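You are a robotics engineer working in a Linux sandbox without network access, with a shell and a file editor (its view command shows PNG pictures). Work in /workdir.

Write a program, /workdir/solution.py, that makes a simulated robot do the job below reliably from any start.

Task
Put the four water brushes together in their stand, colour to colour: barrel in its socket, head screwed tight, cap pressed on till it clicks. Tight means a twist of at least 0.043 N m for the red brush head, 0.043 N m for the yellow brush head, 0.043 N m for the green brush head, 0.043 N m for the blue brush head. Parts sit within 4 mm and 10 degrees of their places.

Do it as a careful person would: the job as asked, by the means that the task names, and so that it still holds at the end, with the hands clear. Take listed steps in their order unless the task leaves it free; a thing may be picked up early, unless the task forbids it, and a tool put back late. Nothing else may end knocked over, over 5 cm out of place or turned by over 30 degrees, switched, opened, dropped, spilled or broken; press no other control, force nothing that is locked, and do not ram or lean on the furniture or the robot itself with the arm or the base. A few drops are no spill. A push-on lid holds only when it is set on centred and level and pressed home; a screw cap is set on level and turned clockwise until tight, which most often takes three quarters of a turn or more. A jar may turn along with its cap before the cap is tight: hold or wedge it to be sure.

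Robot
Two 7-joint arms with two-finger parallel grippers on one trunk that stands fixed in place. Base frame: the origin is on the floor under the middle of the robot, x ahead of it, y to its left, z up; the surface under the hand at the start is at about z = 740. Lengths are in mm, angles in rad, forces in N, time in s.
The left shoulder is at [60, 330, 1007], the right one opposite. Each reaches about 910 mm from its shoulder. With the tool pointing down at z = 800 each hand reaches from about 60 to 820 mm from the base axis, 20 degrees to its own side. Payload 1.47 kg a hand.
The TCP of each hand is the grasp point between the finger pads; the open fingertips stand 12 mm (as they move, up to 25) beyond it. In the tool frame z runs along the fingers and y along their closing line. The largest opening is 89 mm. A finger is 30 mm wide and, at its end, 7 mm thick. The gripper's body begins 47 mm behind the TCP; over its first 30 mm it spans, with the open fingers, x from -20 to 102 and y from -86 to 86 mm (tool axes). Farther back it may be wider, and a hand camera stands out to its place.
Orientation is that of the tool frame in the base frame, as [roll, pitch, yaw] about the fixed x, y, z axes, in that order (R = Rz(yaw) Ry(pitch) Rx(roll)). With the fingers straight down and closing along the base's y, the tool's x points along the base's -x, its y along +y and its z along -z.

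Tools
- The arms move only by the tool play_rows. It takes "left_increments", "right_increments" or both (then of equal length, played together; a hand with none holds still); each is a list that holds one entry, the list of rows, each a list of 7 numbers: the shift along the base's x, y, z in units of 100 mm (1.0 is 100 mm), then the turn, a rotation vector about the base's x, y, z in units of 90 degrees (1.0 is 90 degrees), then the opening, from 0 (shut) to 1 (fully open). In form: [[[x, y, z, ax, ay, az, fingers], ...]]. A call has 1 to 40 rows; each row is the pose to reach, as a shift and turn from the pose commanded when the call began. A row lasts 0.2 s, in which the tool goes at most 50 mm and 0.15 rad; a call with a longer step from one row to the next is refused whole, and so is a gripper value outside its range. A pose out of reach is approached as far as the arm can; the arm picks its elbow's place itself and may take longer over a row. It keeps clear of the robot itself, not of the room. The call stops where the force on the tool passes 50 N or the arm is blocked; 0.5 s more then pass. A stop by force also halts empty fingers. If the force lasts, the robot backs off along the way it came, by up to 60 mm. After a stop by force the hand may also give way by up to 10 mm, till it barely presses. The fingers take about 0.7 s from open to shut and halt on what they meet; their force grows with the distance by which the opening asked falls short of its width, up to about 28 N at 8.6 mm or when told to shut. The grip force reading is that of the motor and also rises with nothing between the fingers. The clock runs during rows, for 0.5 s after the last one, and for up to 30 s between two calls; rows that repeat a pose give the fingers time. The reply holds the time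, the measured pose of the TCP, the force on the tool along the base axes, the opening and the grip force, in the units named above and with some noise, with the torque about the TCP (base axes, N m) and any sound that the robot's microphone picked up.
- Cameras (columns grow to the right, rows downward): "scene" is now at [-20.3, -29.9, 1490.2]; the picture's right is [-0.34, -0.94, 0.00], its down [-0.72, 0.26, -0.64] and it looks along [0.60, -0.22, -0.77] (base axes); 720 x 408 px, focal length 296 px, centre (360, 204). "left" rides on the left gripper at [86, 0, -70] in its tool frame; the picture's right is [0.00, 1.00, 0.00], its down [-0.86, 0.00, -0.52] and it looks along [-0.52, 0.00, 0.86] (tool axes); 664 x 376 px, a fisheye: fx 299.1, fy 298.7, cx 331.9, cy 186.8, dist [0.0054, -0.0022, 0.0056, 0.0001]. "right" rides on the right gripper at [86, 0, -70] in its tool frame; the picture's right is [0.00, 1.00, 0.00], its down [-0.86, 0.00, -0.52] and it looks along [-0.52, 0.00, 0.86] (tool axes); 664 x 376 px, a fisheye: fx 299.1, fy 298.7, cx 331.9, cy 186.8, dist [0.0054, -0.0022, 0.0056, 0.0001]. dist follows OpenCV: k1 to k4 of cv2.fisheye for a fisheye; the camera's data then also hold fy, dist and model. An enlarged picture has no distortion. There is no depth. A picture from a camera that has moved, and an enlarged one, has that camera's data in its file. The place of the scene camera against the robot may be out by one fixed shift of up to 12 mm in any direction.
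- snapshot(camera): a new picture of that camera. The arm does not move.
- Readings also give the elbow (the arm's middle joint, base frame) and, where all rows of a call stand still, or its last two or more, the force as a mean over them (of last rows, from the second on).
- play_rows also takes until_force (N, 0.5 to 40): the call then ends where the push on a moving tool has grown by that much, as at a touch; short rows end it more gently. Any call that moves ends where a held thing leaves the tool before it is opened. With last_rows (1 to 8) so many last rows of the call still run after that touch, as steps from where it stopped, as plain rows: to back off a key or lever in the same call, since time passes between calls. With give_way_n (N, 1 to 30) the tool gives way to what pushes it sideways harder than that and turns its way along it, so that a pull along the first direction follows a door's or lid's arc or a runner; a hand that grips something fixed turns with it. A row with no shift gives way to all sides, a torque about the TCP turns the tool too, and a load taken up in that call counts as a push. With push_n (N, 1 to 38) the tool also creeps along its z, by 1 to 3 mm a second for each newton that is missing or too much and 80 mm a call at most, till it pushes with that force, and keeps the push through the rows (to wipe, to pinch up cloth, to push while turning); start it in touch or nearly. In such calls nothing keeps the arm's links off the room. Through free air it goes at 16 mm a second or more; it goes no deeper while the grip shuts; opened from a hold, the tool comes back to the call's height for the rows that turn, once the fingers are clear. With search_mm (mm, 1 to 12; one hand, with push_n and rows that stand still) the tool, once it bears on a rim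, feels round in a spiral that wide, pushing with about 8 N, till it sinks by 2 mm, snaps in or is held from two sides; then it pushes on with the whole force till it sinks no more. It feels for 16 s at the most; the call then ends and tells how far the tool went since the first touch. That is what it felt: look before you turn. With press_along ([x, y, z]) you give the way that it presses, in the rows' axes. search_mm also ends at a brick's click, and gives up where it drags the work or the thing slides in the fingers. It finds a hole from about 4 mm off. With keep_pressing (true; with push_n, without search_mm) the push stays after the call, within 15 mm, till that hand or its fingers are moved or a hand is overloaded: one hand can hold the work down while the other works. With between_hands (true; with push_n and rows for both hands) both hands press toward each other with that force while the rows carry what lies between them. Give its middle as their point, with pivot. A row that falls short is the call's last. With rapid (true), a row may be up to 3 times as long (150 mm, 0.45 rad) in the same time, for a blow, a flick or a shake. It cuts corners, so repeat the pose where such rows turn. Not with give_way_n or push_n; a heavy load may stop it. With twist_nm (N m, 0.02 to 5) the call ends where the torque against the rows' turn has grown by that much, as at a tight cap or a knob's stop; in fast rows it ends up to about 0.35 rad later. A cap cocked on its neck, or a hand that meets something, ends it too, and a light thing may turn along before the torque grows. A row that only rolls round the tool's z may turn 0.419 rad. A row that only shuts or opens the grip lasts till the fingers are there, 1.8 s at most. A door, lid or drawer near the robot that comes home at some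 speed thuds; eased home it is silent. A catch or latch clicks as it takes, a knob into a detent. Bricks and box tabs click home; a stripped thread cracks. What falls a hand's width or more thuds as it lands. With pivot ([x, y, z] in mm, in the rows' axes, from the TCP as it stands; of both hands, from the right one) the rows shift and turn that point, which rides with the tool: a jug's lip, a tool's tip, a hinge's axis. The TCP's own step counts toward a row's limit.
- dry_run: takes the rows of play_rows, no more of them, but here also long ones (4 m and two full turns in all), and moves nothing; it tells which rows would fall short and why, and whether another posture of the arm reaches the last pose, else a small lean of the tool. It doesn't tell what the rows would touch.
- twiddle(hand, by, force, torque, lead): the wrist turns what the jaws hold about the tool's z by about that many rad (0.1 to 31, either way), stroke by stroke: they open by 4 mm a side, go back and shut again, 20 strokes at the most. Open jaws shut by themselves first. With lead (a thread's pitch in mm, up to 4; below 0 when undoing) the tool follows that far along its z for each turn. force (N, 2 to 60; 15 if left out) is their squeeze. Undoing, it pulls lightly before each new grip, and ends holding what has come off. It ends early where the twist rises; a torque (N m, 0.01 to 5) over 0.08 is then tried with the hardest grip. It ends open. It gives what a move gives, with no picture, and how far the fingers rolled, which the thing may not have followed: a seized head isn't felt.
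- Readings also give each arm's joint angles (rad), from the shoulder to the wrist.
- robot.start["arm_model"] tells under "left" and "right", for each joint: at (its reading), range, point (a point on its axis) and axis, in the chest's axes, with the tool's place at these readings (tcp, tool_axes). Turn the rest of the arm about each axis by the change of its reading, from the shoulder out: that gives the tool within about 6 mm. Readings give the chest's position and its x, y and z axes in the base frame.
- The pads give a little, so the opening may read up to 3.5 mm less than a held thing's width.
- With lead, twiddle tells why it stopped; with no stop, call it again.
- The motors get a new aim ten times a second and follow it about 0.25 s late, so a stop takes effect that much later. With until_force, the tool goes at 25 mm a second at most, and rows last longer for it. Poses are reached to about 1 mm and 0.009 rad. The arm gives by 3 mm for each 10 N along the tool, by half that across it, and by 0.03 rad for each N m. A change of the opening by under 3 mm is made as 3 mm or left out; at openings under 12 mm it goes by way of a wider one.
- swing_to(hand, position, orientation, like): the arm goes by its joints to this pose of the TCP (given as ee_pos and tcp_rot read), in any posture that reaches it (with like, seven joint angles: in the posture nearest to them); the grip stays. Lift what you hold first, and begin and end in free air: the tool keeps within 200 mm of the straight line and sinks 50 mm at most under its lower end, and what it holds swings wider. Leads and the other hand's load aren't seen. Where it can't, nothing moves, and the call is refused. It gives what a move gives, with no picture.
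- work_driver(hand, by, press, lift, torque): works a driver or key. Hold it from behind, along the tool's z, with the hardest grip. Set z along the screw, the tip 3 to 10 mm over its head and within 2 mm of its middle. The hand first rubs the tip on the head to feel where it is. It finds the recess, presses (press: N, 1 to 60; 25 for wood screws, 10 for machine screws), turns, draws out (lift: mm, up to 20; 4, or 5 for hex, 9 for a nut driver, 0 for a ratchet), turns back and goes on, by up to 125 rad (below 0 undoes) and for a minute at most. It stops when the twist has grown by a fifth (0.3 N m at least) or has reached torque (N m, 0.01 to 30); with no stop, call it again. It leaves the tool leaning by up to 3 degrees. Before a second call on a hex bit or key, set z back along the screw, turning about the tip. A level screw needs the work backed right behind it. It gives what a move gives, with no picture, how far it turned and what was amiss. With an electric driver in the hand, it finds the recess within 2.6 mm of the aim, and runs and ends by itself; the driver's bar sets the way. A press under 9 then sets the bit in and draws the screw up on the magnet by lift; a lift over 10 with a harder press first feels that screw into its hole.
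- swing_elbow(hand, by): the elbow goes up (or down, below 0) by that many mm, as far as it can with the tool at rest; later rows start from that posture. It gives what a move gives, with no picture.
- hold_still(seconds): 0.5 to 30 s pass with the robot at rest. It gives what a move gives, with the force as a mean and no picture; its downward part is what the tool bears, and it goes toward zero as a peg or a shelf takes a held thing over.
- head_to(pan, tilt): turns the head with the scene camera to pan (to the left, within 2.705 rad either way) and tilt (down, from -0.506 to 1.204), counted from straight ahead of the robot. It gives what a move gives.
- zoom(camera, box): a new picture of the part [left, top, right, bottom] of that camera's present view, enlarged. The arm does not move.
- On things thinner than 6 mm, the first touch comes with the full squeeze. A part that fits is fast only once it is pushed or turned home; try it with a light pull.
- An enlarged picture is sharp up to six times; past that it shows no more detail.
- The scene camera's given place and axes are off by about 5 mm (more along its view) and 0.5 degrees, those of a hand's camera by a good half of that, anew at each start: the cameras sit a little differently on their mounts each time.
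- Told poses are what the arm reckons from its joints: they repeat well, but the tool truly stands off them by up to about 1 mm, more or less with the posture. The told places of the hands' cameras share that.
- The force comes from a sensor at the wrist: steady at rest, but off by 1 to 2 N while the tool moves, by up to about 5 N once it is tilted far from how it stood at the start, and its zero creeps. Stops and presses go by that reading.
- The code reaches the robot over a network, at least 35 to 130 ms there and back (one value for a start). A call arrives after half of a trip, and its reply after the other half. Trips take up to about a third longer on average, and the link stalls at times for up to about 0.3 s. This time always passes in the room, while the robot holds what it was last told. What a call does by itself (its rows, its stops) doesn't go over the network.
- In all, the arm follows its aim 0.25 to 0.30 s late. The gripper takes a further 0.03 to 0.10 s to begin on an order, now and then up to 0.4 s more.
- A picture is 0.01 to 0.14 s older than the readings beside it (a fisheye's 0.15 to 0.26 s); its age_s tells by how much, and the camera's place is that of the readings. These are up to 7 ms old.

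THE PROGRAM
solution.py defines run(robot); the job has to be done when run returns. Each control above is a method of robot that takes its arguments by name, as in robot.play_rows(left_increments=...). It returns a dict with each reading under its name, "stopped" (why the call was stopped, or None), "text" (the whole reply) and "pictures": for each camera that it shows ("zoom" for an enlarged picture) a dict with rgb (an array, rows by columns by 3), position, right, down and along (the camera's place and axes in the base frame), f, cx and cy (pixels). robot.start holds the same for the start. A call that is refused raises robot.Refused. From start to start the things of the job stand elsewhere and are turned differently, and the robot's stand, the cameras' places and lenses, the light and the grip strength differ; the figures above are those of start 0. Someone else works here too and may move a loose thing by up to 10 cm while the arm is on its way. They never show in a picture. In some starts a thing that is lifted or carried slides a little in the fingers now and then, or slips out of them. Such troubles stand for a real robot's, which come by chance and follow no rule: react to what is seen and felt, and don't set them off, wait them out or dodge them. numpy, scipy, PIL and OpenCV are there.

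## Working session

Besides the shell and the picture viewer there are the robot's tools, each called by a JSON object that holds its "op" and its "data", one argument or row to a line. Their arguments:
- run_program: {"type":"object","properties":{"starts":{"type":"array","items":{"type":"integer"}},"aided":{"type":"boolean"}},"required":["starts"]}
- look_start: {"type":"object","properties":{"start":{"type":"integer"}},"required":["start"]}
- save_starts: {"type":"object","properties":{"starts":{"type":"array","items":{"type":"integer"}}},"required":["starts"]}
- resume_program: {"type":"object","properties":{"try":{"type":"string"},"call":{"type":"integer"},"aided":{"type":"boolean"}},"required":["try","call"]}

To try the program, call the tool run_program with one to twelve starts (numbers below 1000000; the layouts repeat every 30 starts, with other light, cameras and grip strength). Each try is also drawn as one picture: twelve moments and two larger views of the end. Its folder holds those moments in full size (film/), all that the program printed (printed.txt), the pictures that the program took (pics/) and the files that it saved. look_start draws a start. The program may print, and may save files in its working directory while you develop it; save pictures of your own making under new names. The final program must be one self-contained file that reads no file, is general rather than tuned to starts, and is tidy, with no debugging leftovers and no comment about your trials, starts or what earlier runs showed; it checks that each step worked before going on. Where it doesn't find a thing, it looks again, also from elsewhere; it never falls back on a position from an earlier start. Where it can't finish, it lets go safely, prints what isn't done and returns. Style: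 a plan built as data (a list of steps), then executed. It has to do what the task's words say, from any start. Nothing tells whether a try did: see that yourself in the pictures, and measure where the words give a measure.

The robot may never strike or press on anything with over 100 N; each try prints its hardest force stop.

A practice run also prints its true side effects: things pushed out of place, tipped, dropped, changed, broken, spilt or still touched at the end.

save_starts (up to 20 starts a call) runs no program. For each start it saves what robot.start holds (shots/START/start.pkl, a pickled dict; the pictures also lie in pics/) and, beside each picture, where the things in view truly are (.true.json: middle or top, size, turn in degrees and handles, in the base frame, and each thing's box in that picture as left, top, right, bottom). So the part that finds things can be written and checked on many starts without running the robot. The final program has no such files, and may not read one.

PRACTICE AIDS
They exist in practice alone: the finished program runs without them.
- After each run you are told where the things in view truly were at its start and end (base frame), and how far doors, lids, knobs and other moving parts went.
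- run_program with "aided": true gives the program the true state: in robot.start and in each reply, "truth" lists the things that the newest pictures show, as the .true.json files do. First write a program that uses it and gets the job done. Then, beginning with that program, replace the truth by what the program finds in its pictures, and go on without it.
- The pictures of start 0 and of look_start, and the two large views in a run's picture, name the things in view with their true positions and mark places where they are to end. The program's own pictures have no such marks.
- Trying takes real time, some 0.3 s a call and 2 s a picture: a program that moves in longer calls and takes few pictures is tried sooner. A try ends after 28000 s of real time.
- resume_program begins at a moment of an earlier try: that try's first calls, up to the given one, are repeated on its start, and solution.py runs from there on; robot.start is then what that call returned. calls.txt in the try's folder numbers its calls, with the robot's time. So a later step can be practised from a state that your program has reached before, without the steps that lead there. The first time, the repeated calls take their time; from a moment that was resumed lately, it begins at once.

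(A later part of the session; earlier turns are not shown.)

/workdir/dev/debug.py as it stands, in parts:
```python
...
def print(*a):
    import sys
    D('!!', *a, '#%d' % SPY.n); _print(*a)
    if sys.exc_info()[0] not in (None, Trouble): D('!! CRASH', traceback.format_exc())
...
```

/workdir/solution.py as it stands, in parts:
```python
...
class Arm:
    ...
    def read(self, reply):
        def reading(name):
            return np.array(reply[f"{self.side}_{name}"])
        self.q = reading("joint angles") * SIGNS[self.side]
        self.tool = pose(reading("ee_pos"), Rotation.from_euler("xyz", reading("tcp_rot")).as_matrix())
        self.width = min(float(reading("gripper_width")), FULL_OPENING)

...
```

{"op": "run_program", "data": {
  "starts": [214,215,216,217,218,220,222,223,224,226,227,229]
}}

```text
start 214: the program ran to its end; ended at 1643 s after 810 calls; force stops 0; side effects: none; picture: runs/062_start214/film.png
truly, at the start (base frame, mm): brush stand middle [555.0, -167.0, 760.0], turned -90.0 degrees; red brush barrel middle [421.0, -479.0, 764.0], turned -121.0 degrees; yellow brush barrel middle [475.0, -390.0, 764.0], turned -121.0 degrees; green brush barrel middle [394.0, -524.0, 764.0], turned -121.0 degrees; blue brush barrel middle [448.0, -435.0, 764.0], turned -121.0 degrees; red brush head middle [483.0, -154.0, 748.0], turned 149.0 degrees; red brush cap middle [437.0, -255.0, 747.0], turned -115.0 degrees; yellow brush head middle [641.0, -404.0, 751.0], turned -78.0 degrees; yellow brush cap middle [621.0, -54.0, 748.0], turned 66.0 degrees; green brush head middle [677.0, -203.0, 755.0], turned 123.0 degrees; green brush cap middle [622.0, -263.0, 748.0], turned 43.0 degrees; blue brush head middle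 [470.0, -284.0, 748.0], turned -84.0 degrees; blue brush cap middle [753.0, -120.0, 748.0], turned 86.0 degrees; barrel board middle [433.0, -456.0, 748.0], turned -121.0 degrees; stamp frame middle [555.0, 173.0, 774.0], turned -90.0 degrees; thumb nut middle [680.0, 152.0, 756.0], turned 90.0 degrees
truly, at the end (base frame, mm): brush stand middle [555.0, -167.0, 760.0], turned -90.0 degrees; red brush barrel middle [561.0, -83.0, 799.0], turned -93.0 degrees; yellow brush barrel middle [561.0, -140.0, 799.0], turned -90.0 degrees; green brush barrel middle [561.0, -195.0, 799.0], turned -91.0 degrees; blue brush barrel middle [561.0, -251.0, 799.0], turned -92.0 degrees; red brush head middle [561.0, -83.0, 868.0], turned 130.0 degrees; red brush cap middle [561.0, -83.0, 881.0], turned 170.0 degrees; yellow brush head middle [561.0, -140.0, 868.0], turned -68.0 degrees; yellow brush cap middle [561.0, -140.0, 881.0], turned -160.0 degrees; green brush head middle [561.0, -195.0, 868.0], turned 100.0 degrees; green brush cap middle [561.0, -195.0, 881.0], turned 167.0 degrees; blue brush head middle [561.0, -251.0, 868.0], turned -97.0 degrees; blue brush cap middle [561.0, -251.0, 881.0], turned -91.0 degrees; barrel board middle [433.0, -456.0, 748.0], turned -121.0 degrees; red letter peg middle [507.0, 453.0, 762.0], turned -90.0 degrees; letter rack middle [540.0, 453.0, 749.0], turned -90.0 degrees
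set on the red cap: the fingers missed the red cap
All four brushes are assembled.

start 215: the program ran to its end; ended at 1685 s after 827 calls; force stops 0; side effects: none; picture: runs/062_start215/film.png
truly, at the start (base frame, mm): brush stand middle [471.0, -31.0, 760.0], turned 124.0 degrees; red brush barrel middle [558.0, -345.0, 764.0], turned -89.0 degrees; yellow brush barrel middle [557.0, -241.0, 764.0], turned -89.0 degrees; green brush barrel middle [559.0, -397.0, 764.0], turned -89.0 degrees; blue brush barrel middle [557.0, -293.0, 764.0], turned -89.0 degrees; red brush head middle [729.0, 41.0, 748.0], turned 176.0 degrees; red brush cap middle [503.0, -463.0, 747.0], turned -168.0 degrees; yellow brush head middle [603.0, -140.0, 748.0], turned -56.0 degrees; yellow brush cap middle [667.0, -442.0, 748.0], turned -67.0 degrees; green brush head middle [707.0, -224.0, 758.0], turned -17.0 degrees; green brush cap middle [579.0, -503.0, 747.0], turned 24.0 degrees; blue brush head middle [420.0, -226.0, 748.0], turned -130.0 degrees; blue brush cap middle [695.0, -391.0, 756.0], turned -96.0 degrees; barrel board middle [556.0, -319.0, 748.0], turned -89.0 degrees; stamp frame middle [555.0, 273.0, 774.0], turned -90.0 degrees
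truly, at the end (base frame, mm): brush stand middle [471.0, -31.0, 760.0], turned 124.0 degrees; red brush barrel middle [513.0, -104.0, 799.0], turned -56.0 degrees; yellow brush barrel middle [482.0, -57.0, 799.0], turned 123.0 degrees; green brush barrel middle [450.0, -11.0, 799.0], turned 123.0 degrees; blue brush barrel middle [419.0, 35.0, 799.0], turned -56.0 degrees; red brush head middle [513.0, -104.0, 868.0], turned 44.0 degrees; red brush cap middle [513.0, -104.0, 881.0], turned -99.0 degrees; yellow brush head middle [482.0, -57.0, 868.0], turned 121.0 degrees; yellow brush cap middle [482.0, -57.0, 881.0], turned 6.0 degrees; green brush head middle [450.0, -11.0, 868.0], turned -16.0 degrees; green brush cap middle [450.0, -11.0, 881.0], turned -161.0 degrees; blue brush head middle [419.0, 35.0, 868.0], turned 153.0 degrees; blue brush cap middle [419.0, 35.0, 881.0], turned 140.0 degrees; stamp frame middle [555.0, 273.0, 774.0], turned -90.0 degrees; barrel board middle [556.0, -319.0, 748.0], turned -89.0 degrees
set on the yellow head: the fingers missed the yellow head
set on the green head: the green head has shifted in the fingers
All four brushes are assembled.

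start 216: the program ran to its end; ended at 1168 s after 567 calls; force stops 0; side effects: none; picture: runs/062_start216/film.png
truly, at the start (base frame, mm): brush stand middle [489.0, -58.0, 760.0], turned -144.0 degrees; red brush barrel middle [556.0, -441.0, 764.0], turned -87.0 degrees; yellow brush barrel middle [550.0, -337.0, 764.0], turned -87.0 degrees; green brush barrel middle [559.0, -493.0, 764.0], turned -87.0 degrees; blue brush barrel middle [553.0, -389.0, 764.0], turned -87.0 degrees; red brush head middle [797.0, -58.0, 748.0], turned 170.0 degrees; red brush cap middle [636.0, -128.0, 748.0], turned -179.0 degrees; yellow brush head middle [646.0, -69.0, 746.0], turned 133.0 degrees; yellow brush cap middle [514.0, -196.0, 747.0], turned -54.0 degrees; green brush head middle [630.0, -243.0, 748.0], turned 62.0 degrees; green brush cap middle [793.0, -234.0, 748.0], turned -75.0 degrees; blue brush head middle [664.0, -9.0, 748.0], turned -123.0 degrees; blue brush cap middle [552.0, -209.0, 748.0], turned -177.0 degrees; barrel board middle [553.0, -415.0, 748.0], turned -87.0 degrees; stamp frame middle [605.0, 223.0, 774.0], turned -90.0 degrees; thumb nut middle [730.0, 203.0, 756.0], turned 90.0 degrees
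truly, at the end (base frame, mm): brush stand middle [490.0, -58.0, 760.0], turned -144.0 degrees; red brush barrel middle [561.0, -13.0, 799.0], turned 34.0 degrees; yellow brush barrel middle [516.0, -46.0, 799.0], turned 36.0 degrees; green brush barrel middle [470.0, -79.0, 799.0], turned -145.0 degrees; blue brush barrel middle [425.0, -113.0, 799.0], turned -145.0 degrees; red brush head middle [561.0, -13.0, 868.0], turned -29.0 degrees; red brush cap middle [561.0, -13.0, 881.0], turned 75.0 degrees; yellow brush head middle [516.0, -46.0, 868.0], turned 141.0 degrees; yellow brush cap middle [516.0, -46.0, 881.0], turned -21.0 degrees; green brush head middle [470.0, -79.0, 868.0], turned 121.0 degrees; green brush cap middle [470.0, -79.0, 881.0], turned 110.0 degrees; blue brush head middle [425.0, -113.0, 868.0], turned 124.0 degrees; blue brush cap middle [425.0, -113.0, 881.0], turned 131.0 degrees; barrel board middle [553.0, -415.0, 748.0], turned -87.0 degrees
All four brushes are assembled.

start 217: the program ran to its end; ended at 1305 s after 650 calls; force stops 0; side effects: none; picture: runs/062_start217/film.png
truly, at the start (base frame, mm): brush stand middle [456.0, -63.0, 760.0], turned -157.0 degrees; red brush barrel middle [547.0, -363.0, 764.0], turned -90.0 degrees; yellow brush barrel middle [547.0, -259.0, 764.0], turned -90.0 degrees; green brush barrel middle [547.0, -415.0, 764.0], turned -90.0 degrees; blue brush barrel middle [547.0, -311.0, 764.0], turned -90.0 degrees; red brush head middle [750.0, -317.0, 748.0], turned -12.0 degrees; red brush cap middle [766.0, -140.0, 747.0], turned 27.0 degrees; yellow brush head middle [593.0, -198.0, 746.0], turned -93.0 degrees; yellow brush cap middle [642.0, -434.0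, 748.0], turned -4.0 degrees; green brush head middle [662.0, 33.0, 748.0], turned -79.0 degrees; green brush cap middle [451.0, -351.0, 747.0], turned -71.0 degrees; blue brush head middle [653.0, -345.0, 755.0], turned -27.0 degrees; blue brush cap middle [452.0, -190.0, 748.0], turned 27.0 degrees; barrel board middle [545.0, -337.0, 748.0], turned -90.0 degrees; stamp frame middle [555.0, 273.0, 774.0], turned -90.0 degrees; peg board middle [673.0, -179.0, 749.0], turned -91.0 degrees
truly, at the end (base frame, mm): brush stand middle [456.0, -63.0, 760.0], turned -157.0 degrees; red brush barrel middle [536.0, -35.0, 799.0], turned 21.0 degrees; yellow brush barrel middle [484.0, -57.0, 799.0], turned 22.0 degrees; green brush barrel middle [433.0, -80.0, 799.0], turned 22.0 degrees; blue brush barrel middle [381.0, -102.0, 799.0], turned -158.0 degrees; red brush head middle [536.0, -35.0, 868.0], turned 134.0 degrees; red brush cap middle [536.0, -35.0, 881.0], turned 114.0 degrees; yellow brush head middle [484.0, -57.0, 868.0], turned 139.0 degrees; yellow brush cap middle [484.0, -57.0, 881.0], turned 118.0 degrees; green brush head middle [433.0, -80.0, 868.0], turned 103.0 degrees; green brush cap middle [433.0, -80.0, 881.0], turned 109.0 degrees; blue brush head middle [381.0, -102.0, 868.0], turned 118.0 degrees; blue brush cap middle [381.0, -102.0, 881.0], turned 116.0 degrees; stamp frame middle [555.0, 273.0, 774.0], turned -90.0 degrees; barrel board middle [545.0, -337.0, 748.0], turned -90.0 degrees
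All four brushes are assembled.

start 218: the program ran to its end; ended at 1552 s after 778 calls; force stops 0; side effects: none; picture: runs/062_start218/film.png
truly, at the start (base frame, mm): brush stand middle [571.0, -172.0, 760.0], turned 0.0 degrees; red brush barrel middle [647.0, -414.0, 764.0], turned -90.0 degrees; yellow brush barrel middle [647.0, -310.0, 764.0], turned -90.0 degrees; green brush barrel middle [647.0, -466.0, 764.0], turned -90.0 degrees; blue brush barrel middle [647.0, -362.0, 764.0], turned -90.0 degrees; red brush head middle [840.0, -417.0, 748.0], turned 170.0 degrees; red brush cap middle [732.0, -419.0, 752.0], turned 179.0 degrees; yellow brush head middle [552.0, -257.0, 746.0], turned -140.0 degrees; yellow brush cap middle [560.0, -104.0, 748.0], turned 63.0 degrees; green brush head middle [638.0, -91.0, 748.0], turned -110.0 degrees; green brush cap middle [549.0, -336.0, 747.0], turned -158.0 degrees; blue brush head middle [628.0, -1.0, 746.0], turned 65.0 degrees; blue brush cap middle [733.0, -496.0, 748.0], turned -88.0 degrees; barrel board middle [645.0, -388.0, 748.0], turned -90.0 degrees
truly, at the end (base frame, mm): brush stand middle [571.0, -172.0, 760.0], turned 0.0 degrees; red brush barrel middle [487.0, -166.0, 799.0], turned -2.0 degrees; yellow brush barrel middle [543.0, -166.0, 799.0], turned 0.0 degrees; green brush barrel middle [599.0, -166.0, 799.0], turned -1.0 degrees; blue brush barrel middle [655.0, -165.0, 799.0], turned -1.0 degrees; red brush head middle [487.0, -166.0, 868.0], turned 75.0 degrees; red brush cap middle [487.0, -166.0, 881.0], turned 117.0 degrees; yellow brush head middle [543.0, -166.0, 868.0], turned 97.0 degrees; yellow brush cap middle [543.0, -166.0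, 881.0], turned 92.0 degrees; green brush head middle [599.0, -166.0, 868.0], turned 92.0 degrees; green brush cap middle [599.0, -166.0, 881.0], turned 90.0 degrees; blue brush head middle [655.0, -165.0, 868.0], turned -102.0 degrees; blue brush cap middle [655.0, -165.0, 881.0], turned -137.0 degrees
All four brushes are assembled.

start 220: the program ran to its end; ended at 1452 s after 707 calls; force stops 0; side effects: none; picture: runs/062_start220/film.png
truly, at the start (base frame, mm): brush stand middle [466.0, 0.0, 760.0], turned 4.0 degrees; red brush barrel middle [469.0, -397.0, 764.0], turned -101.0 degrees; yellow brush barrel middle [489.0, -295.0, 764.0], turned -101.0 degrees; green brush barrel middle [459.0, -448.0, 764.0], turned -101.0 degrees; blue brush barrel middle [479.0, -346.0, 764.0], turned -101.0 degrees; red brush head middle [767.0, -214.0, 746.0], turned -160.0 degrees; red brush cap middle [596.0, 66.0, 748.0], turned 122.0 degrees; yellow brush head middle [427.0, -125.0, 748.0], turned 125.0 degrees; yellow brush cap middle [655.0, -232.0, 756.0], turned 69.0 degrees; green brush head middle [524.0, -174.0, 748.0], turned -36.0 degrees; green brush cap middle [584.0, -395.0, 748.0], turned -146.0 degrees; blue brush head middle [670.0, -167.0, 755.0], turned 68.0 degrees; blue brush cap middle [604.0, -139.0, 747.0], turned -80.0 degrees; barrel board middle [473.0, -371.0, 748.0], turned -101.0 degrees; peg board middle [684.0, -179.0, 749.0], turned -91.0 degrees; stamp frame middle [555.0, 273.0, 774.0], turned -90.0 degrees
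truly, at the end (base frame, mm): brush stand middle [466.0, 0.0, 760.0], turned 4.0 degrees; red brush barrel middle [382.0, -1.0, 799.0], turned 2.0 degrees; yellow brush barrel middle [437.0, 3.0, 799.0], turned 1.0 degrees; green brush barrel middle [493.0, 8.0, 799.0], turned 3.0 degrees; blue brush barrel middle [549.0, 12.0, 799.0], turned 1.0 degrees; red brush head middle [382.0, -1.0, 868.0], turned 161.0 degrees; red brush cap middle [382.0, -1.0, 881.0], turned 21.0 degrees; yellow brush head middle [437.0, 3.0, 868.0], turned -51.0 degrees; yellow brush cap middle [437.0, 3.0, 881.0], turned -85.0 degrees; green brush head middle [493.0, 8.0, 868.0], turned -55.0 degrees; green brush cap middle [493.0, 8.0, 881.0], turned 107.0 degrees; blue brush head middle [549.0, 12.0, 868.0], turned -53.0 degrees; blue brush cap middle [549.0, 12.0, 881.0], turned -60.0 degrees; barrel board middle [473.0, -371.0, 748.0], turned -101.0 degrees; stamp frame middle [555.0, 273.0, 774.0], turned -90.0 degrees
All four brushes are assembled.

start 222: the program ran to its end; ended at 1453 s after 746 calls; force stops 0; side effects: none; picture: runs/062_start222/film.png
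truly, at the start (base frame, mm): brush stand middle [515.0, -3.0, 760.0], turned 172.0 degrees; red brush barrel middle [575.0, -443.0, 764.0], turned -99.0 degrees; yellow brush barrel middle [590.0, -340.0, 764.0], turned -99.0 degrees; green brush barrel middle [567.0, -495.0, 764.0], turned -99.0 degrees; blue brush barrel middle [583.0, -392.0, 764.0], turned -99.0 degrees; red brush head middle [715.0, -77.0, 752.0], turned 124.0 degrees; red brush cap middle [499.0, -232.0, 748.0], turned -150.0 degrees; yellow brush head middle [728.0, -412.0, 755.0], turned -124.0 degrees; yellow brush cap middle [705.0, -193.0, 753.0], turned -178.0 degrees; green brush head middle [644.0, -243.0, 746.0], turned -124.0 degrees; green brush cap middle [668.0, -343.0, 747.0], turned 11.0 degrees; blue brush head middle [610.0, -96.0, 746.0], turned 49.0 degrees; blue brush cap middle [808.0, -238.0, 747.0], turned -23.0 degrees; stamp frame middle [605.0, 223.0, 774.0], turned -90.0 degrees; barrel board middle [577.0, -417.0, 748.0], turned -99.0 degrees; thumb nut middle [730.0, 203.0, 756.0], turned 90.0 degrees
truly, at the end (base frame, mm): brush stand middle [515.0, -3.0, 760.0], turned 172.0 degrees; red brush barrel middle [597.0, -21.0, 799.0], turned -9.0 degrees; yellow brush barrel middle [542.0, -13.0, 799.0], turned -8.0 degrees; green brush barrel middle [487.0, -5.0, 799.0], turned 172.0 degrees; blue brush barrel middle [431.0, 2.0, 799.0], turned 171.0 degrees; red brush head middle [597.0, -21.0, 868.0], turned -60.0 degrees; red brush cap middle [597.0, -21.0, 881.0], turned -93.0 degrees; yellow brush head middle [542.0, -13.0, 868.0], turned 87.0 degrees; yellow brush cap middle [542.0, -13.0, 881.0], turned -67.0 degrees; green brush head middle [487.0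, -5.0, 868.0], turned -92.0 degrees; green brush cap middle [487.0, -5.0, 881.0], turned -165.0 degrees; blue brush head middle [431.0, 2.0, 868.0], turned -136.0 degrees; blue brush cap middle [431.0, 2.0, 881.0], turned -3.0 degrees
All four brushes are assembled.

start 223: the program ran to its end; ended at 1637 s after 802 calls; force stops 0; side effects: none; picture: runs/062_start223/film.png
truly, at the start (base frame, mm): brush stand middle [506.0, -16.0, 760.0], turned 107.0 degrees; red brush barrel middle [428.0, -333.0, 764.0], turned -88.0 degrees; yellow brush barrel middle [424.0, -229.0, 764.0], turned -88.0 degrees; green brush barrel middle [429.0, -385.0, 764.0], turned -88.0 degrees; blue brush barrel middle [426.0, -281.0, 764.0], turned -88.0 degrees; red brush head middle [624.0, -229.0, 748.0], turned 166.0 degrees; red brush cap middle [737.0, -99.0, 747.0], turned -29.0 degrees; yellow brush head middle [663.0, 74.0, 746.0], turned -42.0 degrees; yellow brush cap middle [713.0, -357.0, 756.0], turned 102.0 degrees; green brush head middle [755.0, -178.0, 746.0], turned -163.0 degrees; green brush cap middle [736.0, -316.0, 752.0], turned 40.0 degrees; blue brush head middle [599.0, -306.0, 746.0], turned -38.0 degrees; blue brush cap middle [614.0, -118.0, 748.0], turned -152.0 degrees; barrel board middle [425.0, -307.0, 748.0], turned -88.0 degrees; stamp frame middle [555.0, 273.0, 774.0], turned -90.0 degrees; peg board middle [685.0, -197.0, 749.0], turned -90.0 degrees
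truly, at the end (base frame, mm): brush stand middle [505.0, -16.0, 760.0], turned 107.0 degrees; red brush barrel middle [524.0, -98.0, 799.0], turned -76.0 degrees; yellow brush barrel middle [508.0, -44.0, 799.0], turned -76.0 degrees; green brush barrel middle [492.0, 9.0, 799.0], turned -75.0 degrees; blue brush barrel middle [475.0, 63.0, 799.0], turned -75.0 degrees; red brush head middle [524.0, -98.0, 868.0], turned -98.0 degrees; red brush cap middle [524.0, -98.0, 881.0], turned -166.0 degrees; yellow brush head middle [508.0, -44.0, 868.0], turned 54.0 degrees; yellow brush cap middle [508.0, -44.0, 881.0], turned 168.0 degrees; green brush head middle [492.0, 9.0, 868.0], turned 17.0 degrees; green brush cap middle [492.0, 9.0, 881.0], turned 152.0 degrees; blue brush head middle [475.0, 63.0, 868.0], turned -160.0 degrees; blue brush cap middle [475.0, 63.0, 881.0], turned 18.0 degrees; barrel board middle [425.0, -307.0, 748.0], turned -88.0 degrees; stamp frame middle [555.0, 273.0, 774.0], turned -90.0 degrees
All four brushes are assembled.

start 224: the program ran to its end; ended at 1930 s after 1011 calls; force stops 0; side effects: none; picture: runs/062_start224/film.png
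truly, at the start (base frame, mm): brush stand middle [424.0, -39.0, 760.0], turned -38.0 degrees; red brush barrel middle [459.0, -320.0, 764.0], turned -103.0 degrees; yellow brush barrel middle [483.0, -219.0, 764.0], turned -103.0 degrees; green brush barrel middle [447.0, -371.0, 764.0], turned -103.0 degrees; blue brush barrel middle [471.0, -269.0, 764.0], turned -103.0 degrees; red brush head middle [598.0, -194.0, 746.0], turned -24.0 degrees; red brush cap middle [758.0, -240.0, 747.0], turned -25.0 degrees; yellow brush head middle [680.0, -419.0, 748.0], turned -167.0 degrees; yellow brush cap middle [748.0, -372.0, 747.0], turned -113.0 degrees; green brush head middle [696.0, -79.0, 755.0], turned 140.0 degrees; green brush cap middle [525.0, -429.0, 748.0], turned 47.0 degrees; blue brush head middle [746.0, -27.0, 746.0], turned -60.0 degrees; blue brush cap middle [747.0, -132.0, 748.0], turned -174.0 degrees; barrel board middle [464.0, -294.0, 748.0], turned -103.0 degrees; peg board middle [672.0, -173.0, 749.0], turned -92.0 degrees; stamp frame middle [555.0, 273.0, 774.0], turned -90.0 degrees
truly, at the end (base frame, mm): brush stand middle [424.0, -39.0, 760.0], turned -38.0 degrees; red brush barrel middle [362.0, 18.0, 799.0], turned 139.0 degrees; yellow brush barrel middle [406.0, -17.0, 799.0], turned 140.0 degrees; green brush barrel middle [450.0, -52.0, 799.0], turned 139.0 degrees; blue brush barrel middle [494.0, -86.0, 799.0], turned 142.0 degrees; red brush head middle [362.0, 18.0, 868.0], turned 3.0 degrees; red brush cap middle [362.0, 18.0, 881.0], turned 135.0 degrees; yellow brush head middle [406.0, -17.0, 868.0], turned -98.0 degrees; yellow brush cap middle [406.0, -17.0, 881.0], turned 81.0 degrees; green brush head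 middle [450.0, -52.0, 868.0], turned 58.0 degrees; green brush cap middle [450.0, -52.0, 881.0], turned -111.0 degrees; blue brush head middle [494.0, -86.0, 868.0], turned 95.0 degrees; blue brush cap middle [494.0, -86.0, 881.0], turned 101.0 degrees; barrel board middle [464.0, -294.0, 748.0], turned -103.0 degrees; stamp frame middle [555.0, 273.0, 774.0], turned -90.0 degrees
set on the green head: the green head slipped out of the fingers
set on the green head: the green head would not go on
set on the green head: the green head slipped out of the fingers
All four brushes are assembled.

start 226: the program ran to its end; ended at 1566 s after 802 calls; force stops 0; side effects: none; picture: runs/062_start226/film.png
truly, at the start (base frame, mm): brush stand middle [574.0, -172.0, 760.0], turned -81.0 degrees; red brush barrel middle [443.0, -491.0, 764.0], turned -110.0 degrees; yellow brush barrel middle [479.0, -393.0, 764.0], turned -110.0 degrees; green brush barrel middle [425.0, -539.0, 764.0], turned -110.0 degrees; blue brush barrel middle [461.0, -442.0, 764.0], turned -110.0 degrees; red brush head middle [738.0, -175.0, 749.0], turned -57.0 degrees; red brush cap middle [666.0, -544.0, 747.0], turned 110.0 degrees; yellow brush head middle [674.0, -344.0, 755.0], turned 42.0 degrees; yellow brush cap middle [693.0, -515.0, 748.0], turned -109.0 degrees; green brush head middle [397.0, -257.0, 748.0], turned -114.0 degrees; green brush cap middle [703.0, -219.0, 756.0], turned -12.0 degrees; blue brush head middle [458.0, -211.0, 746.0], turned -139.0 degrees; blue brush cap middle [708.0, -552.0, 748.0], turned -123.0 degrees; barrel board middle [451.0, -466.0, 748.0], turned -110.0 degrees; stamp frame middle [555.0, 173.0, 774.0],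 turned -90.0 degrees
truly, at the end (base frame, mm): brush stand middle [573.0, -173.0, 760.0], turned -81.0 degrees; red brush barrel middle [565.0, -89.0, 799.0], turned -82.0 degrees; yellow brush barrel middle [575.0, -144.0, 799.0], turned -81.0 degrees; green brush barrel middle [584.0, -199.0, 799.0], turned -81.0 degrees; blue brush barrel middle [593.0, -254.0, 799.0], turned -82.0 degrees; red brush head middle [565.0, -89.0, 868.0], turned 83.0 degrees; red brush cap middle [565.0, -89.0, 881.0], turned 76.0 degrees; yellow brush head middle [575.0, -144.0, 868.0], turned -152.0 degrees; yellow brush cap middle [575.0, -144.0, 881.0], turned -18.0 degrees; green brush head middle [584.0, -199.0, 868.0], turned -137.0 degrees; green brush cap middle [584.0, -199.0, 881.0], turned -152.0 degrees; blue brush head middle [593.0, -254.0, 868.0], turned -123.0 degrees; blue brush cap middle [593.0, -254.0, 881.0], turned 104.0 degrees; red letter peg middle [507.0, 453.0, 762.0], turned -90.0 degrees; barrel board middle [451.0, -466.0, 748.0], turned -110.0 degrees; letter rack middle [540.0, 453.0, 749.0], turned -90.0 degrees
All four brushes are assembled.

start 227: the program ran to its end; ended at 1375 s after 700 calls; force stops 0; side effects: none; picture: runs/062_start227/film.png
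truly, at the start (base frame, mm): brush stand middle [495.0, 22.0, 760.0], turned -78.0 degrees; red brush barrel middle [472.0, -331.0, 764.0], turned -89.0 degrees; yellow brush barrel middle [470.0, -227.0, 764.0], turned -89.0 degrees; green brush barrel middle [473.0, -383.0, 764.0], turned -89.0 degrees; blue brush barrel middle [471.0, -279.0, 764.0], turned -89.0 degrees; red brush head middle [606.0, 45.0, 748.0], turned 22.0 degrees; red brush cap middle [709.0, -453.0, 747.0], turned -12.0 degrees; yellow brush head middle [631.0, -328.0, 752.0], turned 133.0 degrees; yellow brush cap middle [592.0, -199.0, 748.0], turned -67.0 degrees; green brush head middle [757.0, -95.0, 746.0], turned 72.0 degrees; green brush cap middle [609.0, -168.0, 748.0], turned 54.0 degrees; blue brush head middle [393.0, -86.0, 748.0], turned 51.0 degrees; blue brush cap middle [753.0, 16.0, 747.0], turned 13.0 degrees; barrel board middle [470.0, -305.0, 748.0], turned -89.0 degrees; stamp frame middle [555.0, 273.0, 774.0], turned -90.0 degrees; thumb nut middle [680.0, 252.0, 756.0], turned 90.0 degrees
truly, at the end (base frame, mm): brush stand middle [495.0, 22.0, 760.0], turned -78.0 degrees; red brush barrel middle [483.0, 106.0, 799.0], turned -80.0 degrees; yellow brush barrel middle [495.0, 51.0, 799.0], turned -81.0 degrees; green brush barrel middle [507.0, -4.0, 799.0], turned -80.0 degrees; blue brush barrel middle [518.0, -58.0, 799.0], turned -80.0 degrees; red brush head middle [483.0, 106.0, 868.0], turned 17.0 degrees; red brush cap middle [483.0, 106.0, 881.0], turned -143.0 degrees; yellow brush head middle [495.0, 51.0, 868.0], turned 166.0 degrees; yellow brush cap middle [495.0, 51.0, 881.0], turned 164.0 degrees; green brush head middle [507.0, -4.0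, 868.0], turned 112.0 degrees; green brush cap middle [507.0, -4.0, 881.0], turned 173.0 degrees; blue brush head middle [518.0, -58.0, 868.0], turned 177.0 degrees; blue brush cap middle [518.0, -58.0, 881.0], turned 169.0 degrees; barrel board middle [470.0, -305.0, 748.0], turned -89.0 degrees; stamp frame middle [555.0, 273.0, 774.0], turned -90.0 degrees
All four brushes are assembled.

start 229: the program ran to its end; ended at 1425 s after 742 calls; force stops 0; side effects: none; picture: runs/062_start229/film.png
truly, at the start (base frame, mm): brush stand middle [518.0, 52.0, 760.0], turned -73.0 degrees; red brush barrel middle [524.0, -343.0, 764.0], turned -84.0 degrees; yellow brush barrel middle [513.0, -240.0, 764.0], turned -84.0 degrees; green brush barrel middle [529.0, -395.0, 764.0], turned -84.0 degrees; blue brush barrel middle [519.0, -292.0, 764.0], turned -84.0 degrees; red brush head middle [774.0, -127.0, 748.0], turned -44.0 degrees; red brush cap middle [697.0, -115.0, 756.0], turned 140.0 degrees; yellow brush head middle [648.0, -15.0, 755.0], turned -105.0 degrees; yellow brush cap middle [774.0, 81.0, 748.0], turned -137.0 degrees; green brush head middle [568.0, -113.0, 746.0], turned -140.0 degrees; green brush cap middle [631.0, -142.0, 747.0], turned -16.0 degrees; blue brush head middle [684.0, 77.0, 755.0], turned -117.0 degrees; blue brush cap middle [715.0, -207.0, 756.0], turned -168.0 degrees; barrel board middle [520.0, -318.0, 748.0], turned -84.0 degrees; stamp frame middle [605.0, 323.0, 774.0], turned -90.0 degrees
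truly, at the end (base frame, mm): brush stand middle [518.0, 52.0, 760.0], turned -73.0 degrees; red brush barrel middle [499.0, 135.0, 799.0], turned -73.0 degrees; yellow brush barrel middle [515.0, 81.0, 799.0], turned -76.0 degrees; green brush barrel middle [532.0, 27.0, 799.0], turned -74.0 degrees; blue brush barrel middle [548.0, -26.0, 799.0], turned -75.0 degrees; red brush head middle [499.0, 135.0, 868.0], turned 169.0 degrees; red brush cap middle [499.0, 135.0, 881.0], turned -162.0 degrees; yellow brush head middle [515.0, 81.0, 868.0], turned -171.0 degrees; yellow brush cap middle [515.0, 81.0, 881.0], turned -105.0 degrees; green brush head middle [532.0, 27.0, 868.0], turned -170.0 degrees; green brush cap middle [532.0, 27.0, 881.0], turned 166.0 degrees; blue brush head middle [548.0, -26.0, 868.0], turned 171.0 degrees; blue brush cap middle [548.0, -26.0, 881.0], turned -178.0 degrees; barrel board middle [520.0, -318.0, 748.0], turned -84.0 degrees
All four brushes are assembled.
```

```bash
cd /workdir && md5sum solution.py final_v2.py runs/062_start229/solution.py && cat runs/06[02]_start*/printed.txt | sed 's/.*: //; s/\(red\|yellow\|green\|blue\) //' | sort | uniq -c; grep -l "slipped" runs/06[02]_start*/printed.txt | wc -l; grep -n "#" solution.py | grep -i "start [0-9]\|trial\|run [0-9]\|debug"
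```

```text
19be02db194777073b2ff5a3cc6e0b18  solution.py
19be02db194777073b2ff5a3cc6e0b18  final_v2.py
19be02db194777073b2ff5a3cc6e0b18  runs/062_start229/solution.py
     24 All four brushes are assembled.
      3 the cap slipped out of the fingers
      2 the fingers missed the barrel
      3 the fingers missed the cap
      1 the fingers missed the head
      1 the head has shifted in the fingers
      1 the head is not to be seen in its place
      1 the head is not where it was
      2 the head slipped out of the fingers
      1 the head would not go on
3
```

View /workdir/runs/062_start224/film.png

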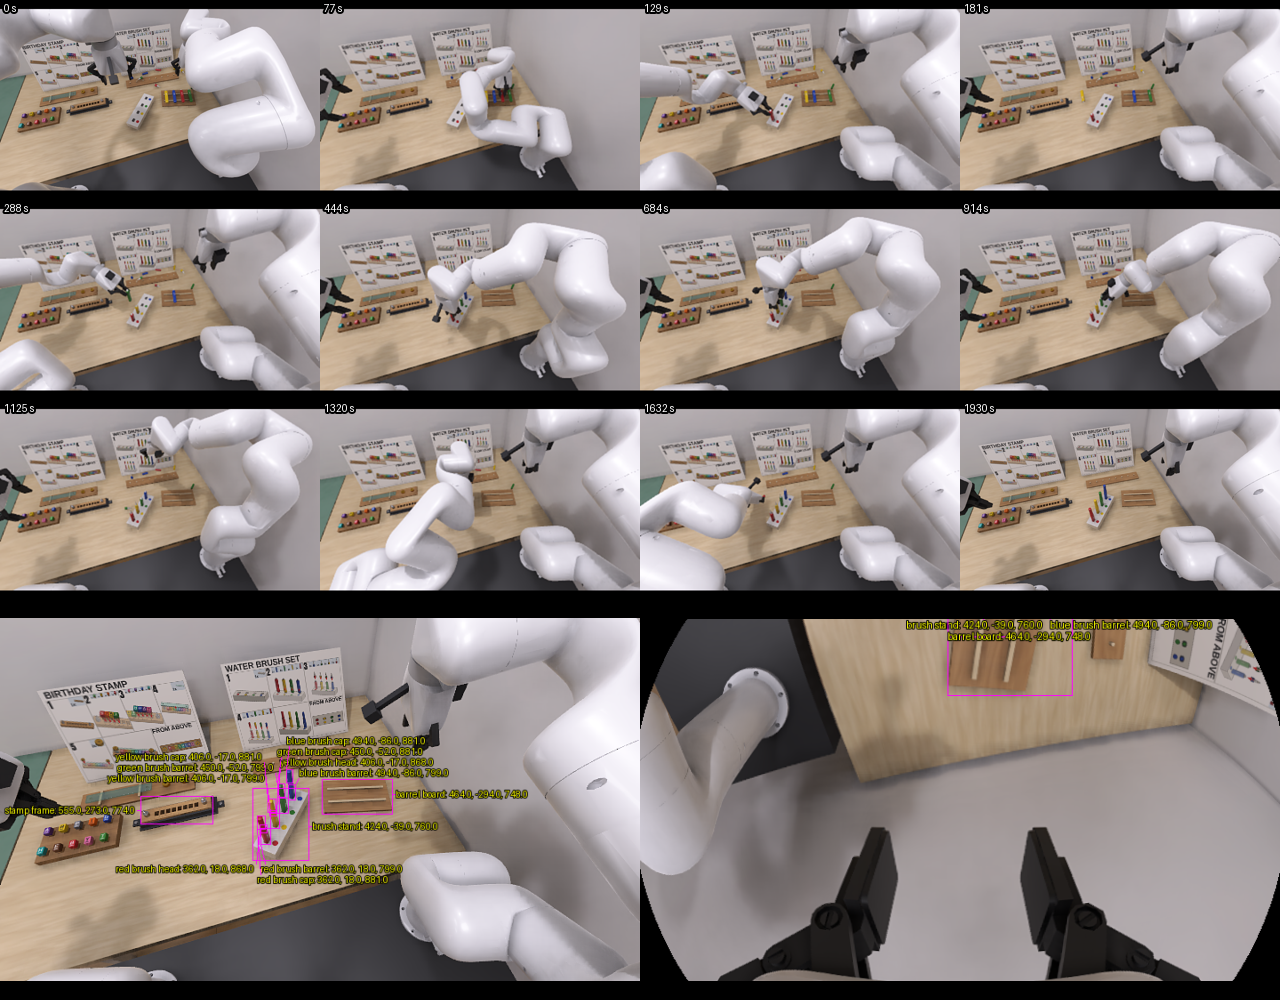

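```bash
cd /workdir && md5sum solution.py final_v2.py && python3 -c "import ast;ast.parse(open('solution.py').read());print('parses')" && wc -l solution.py
```

```text
19be02db194777073b2ff5a3cc6e0b18  solution.py
19be02db194777073b2ff5a3cc6e0b18  final_v2.py
parses
1827 solution.py
```

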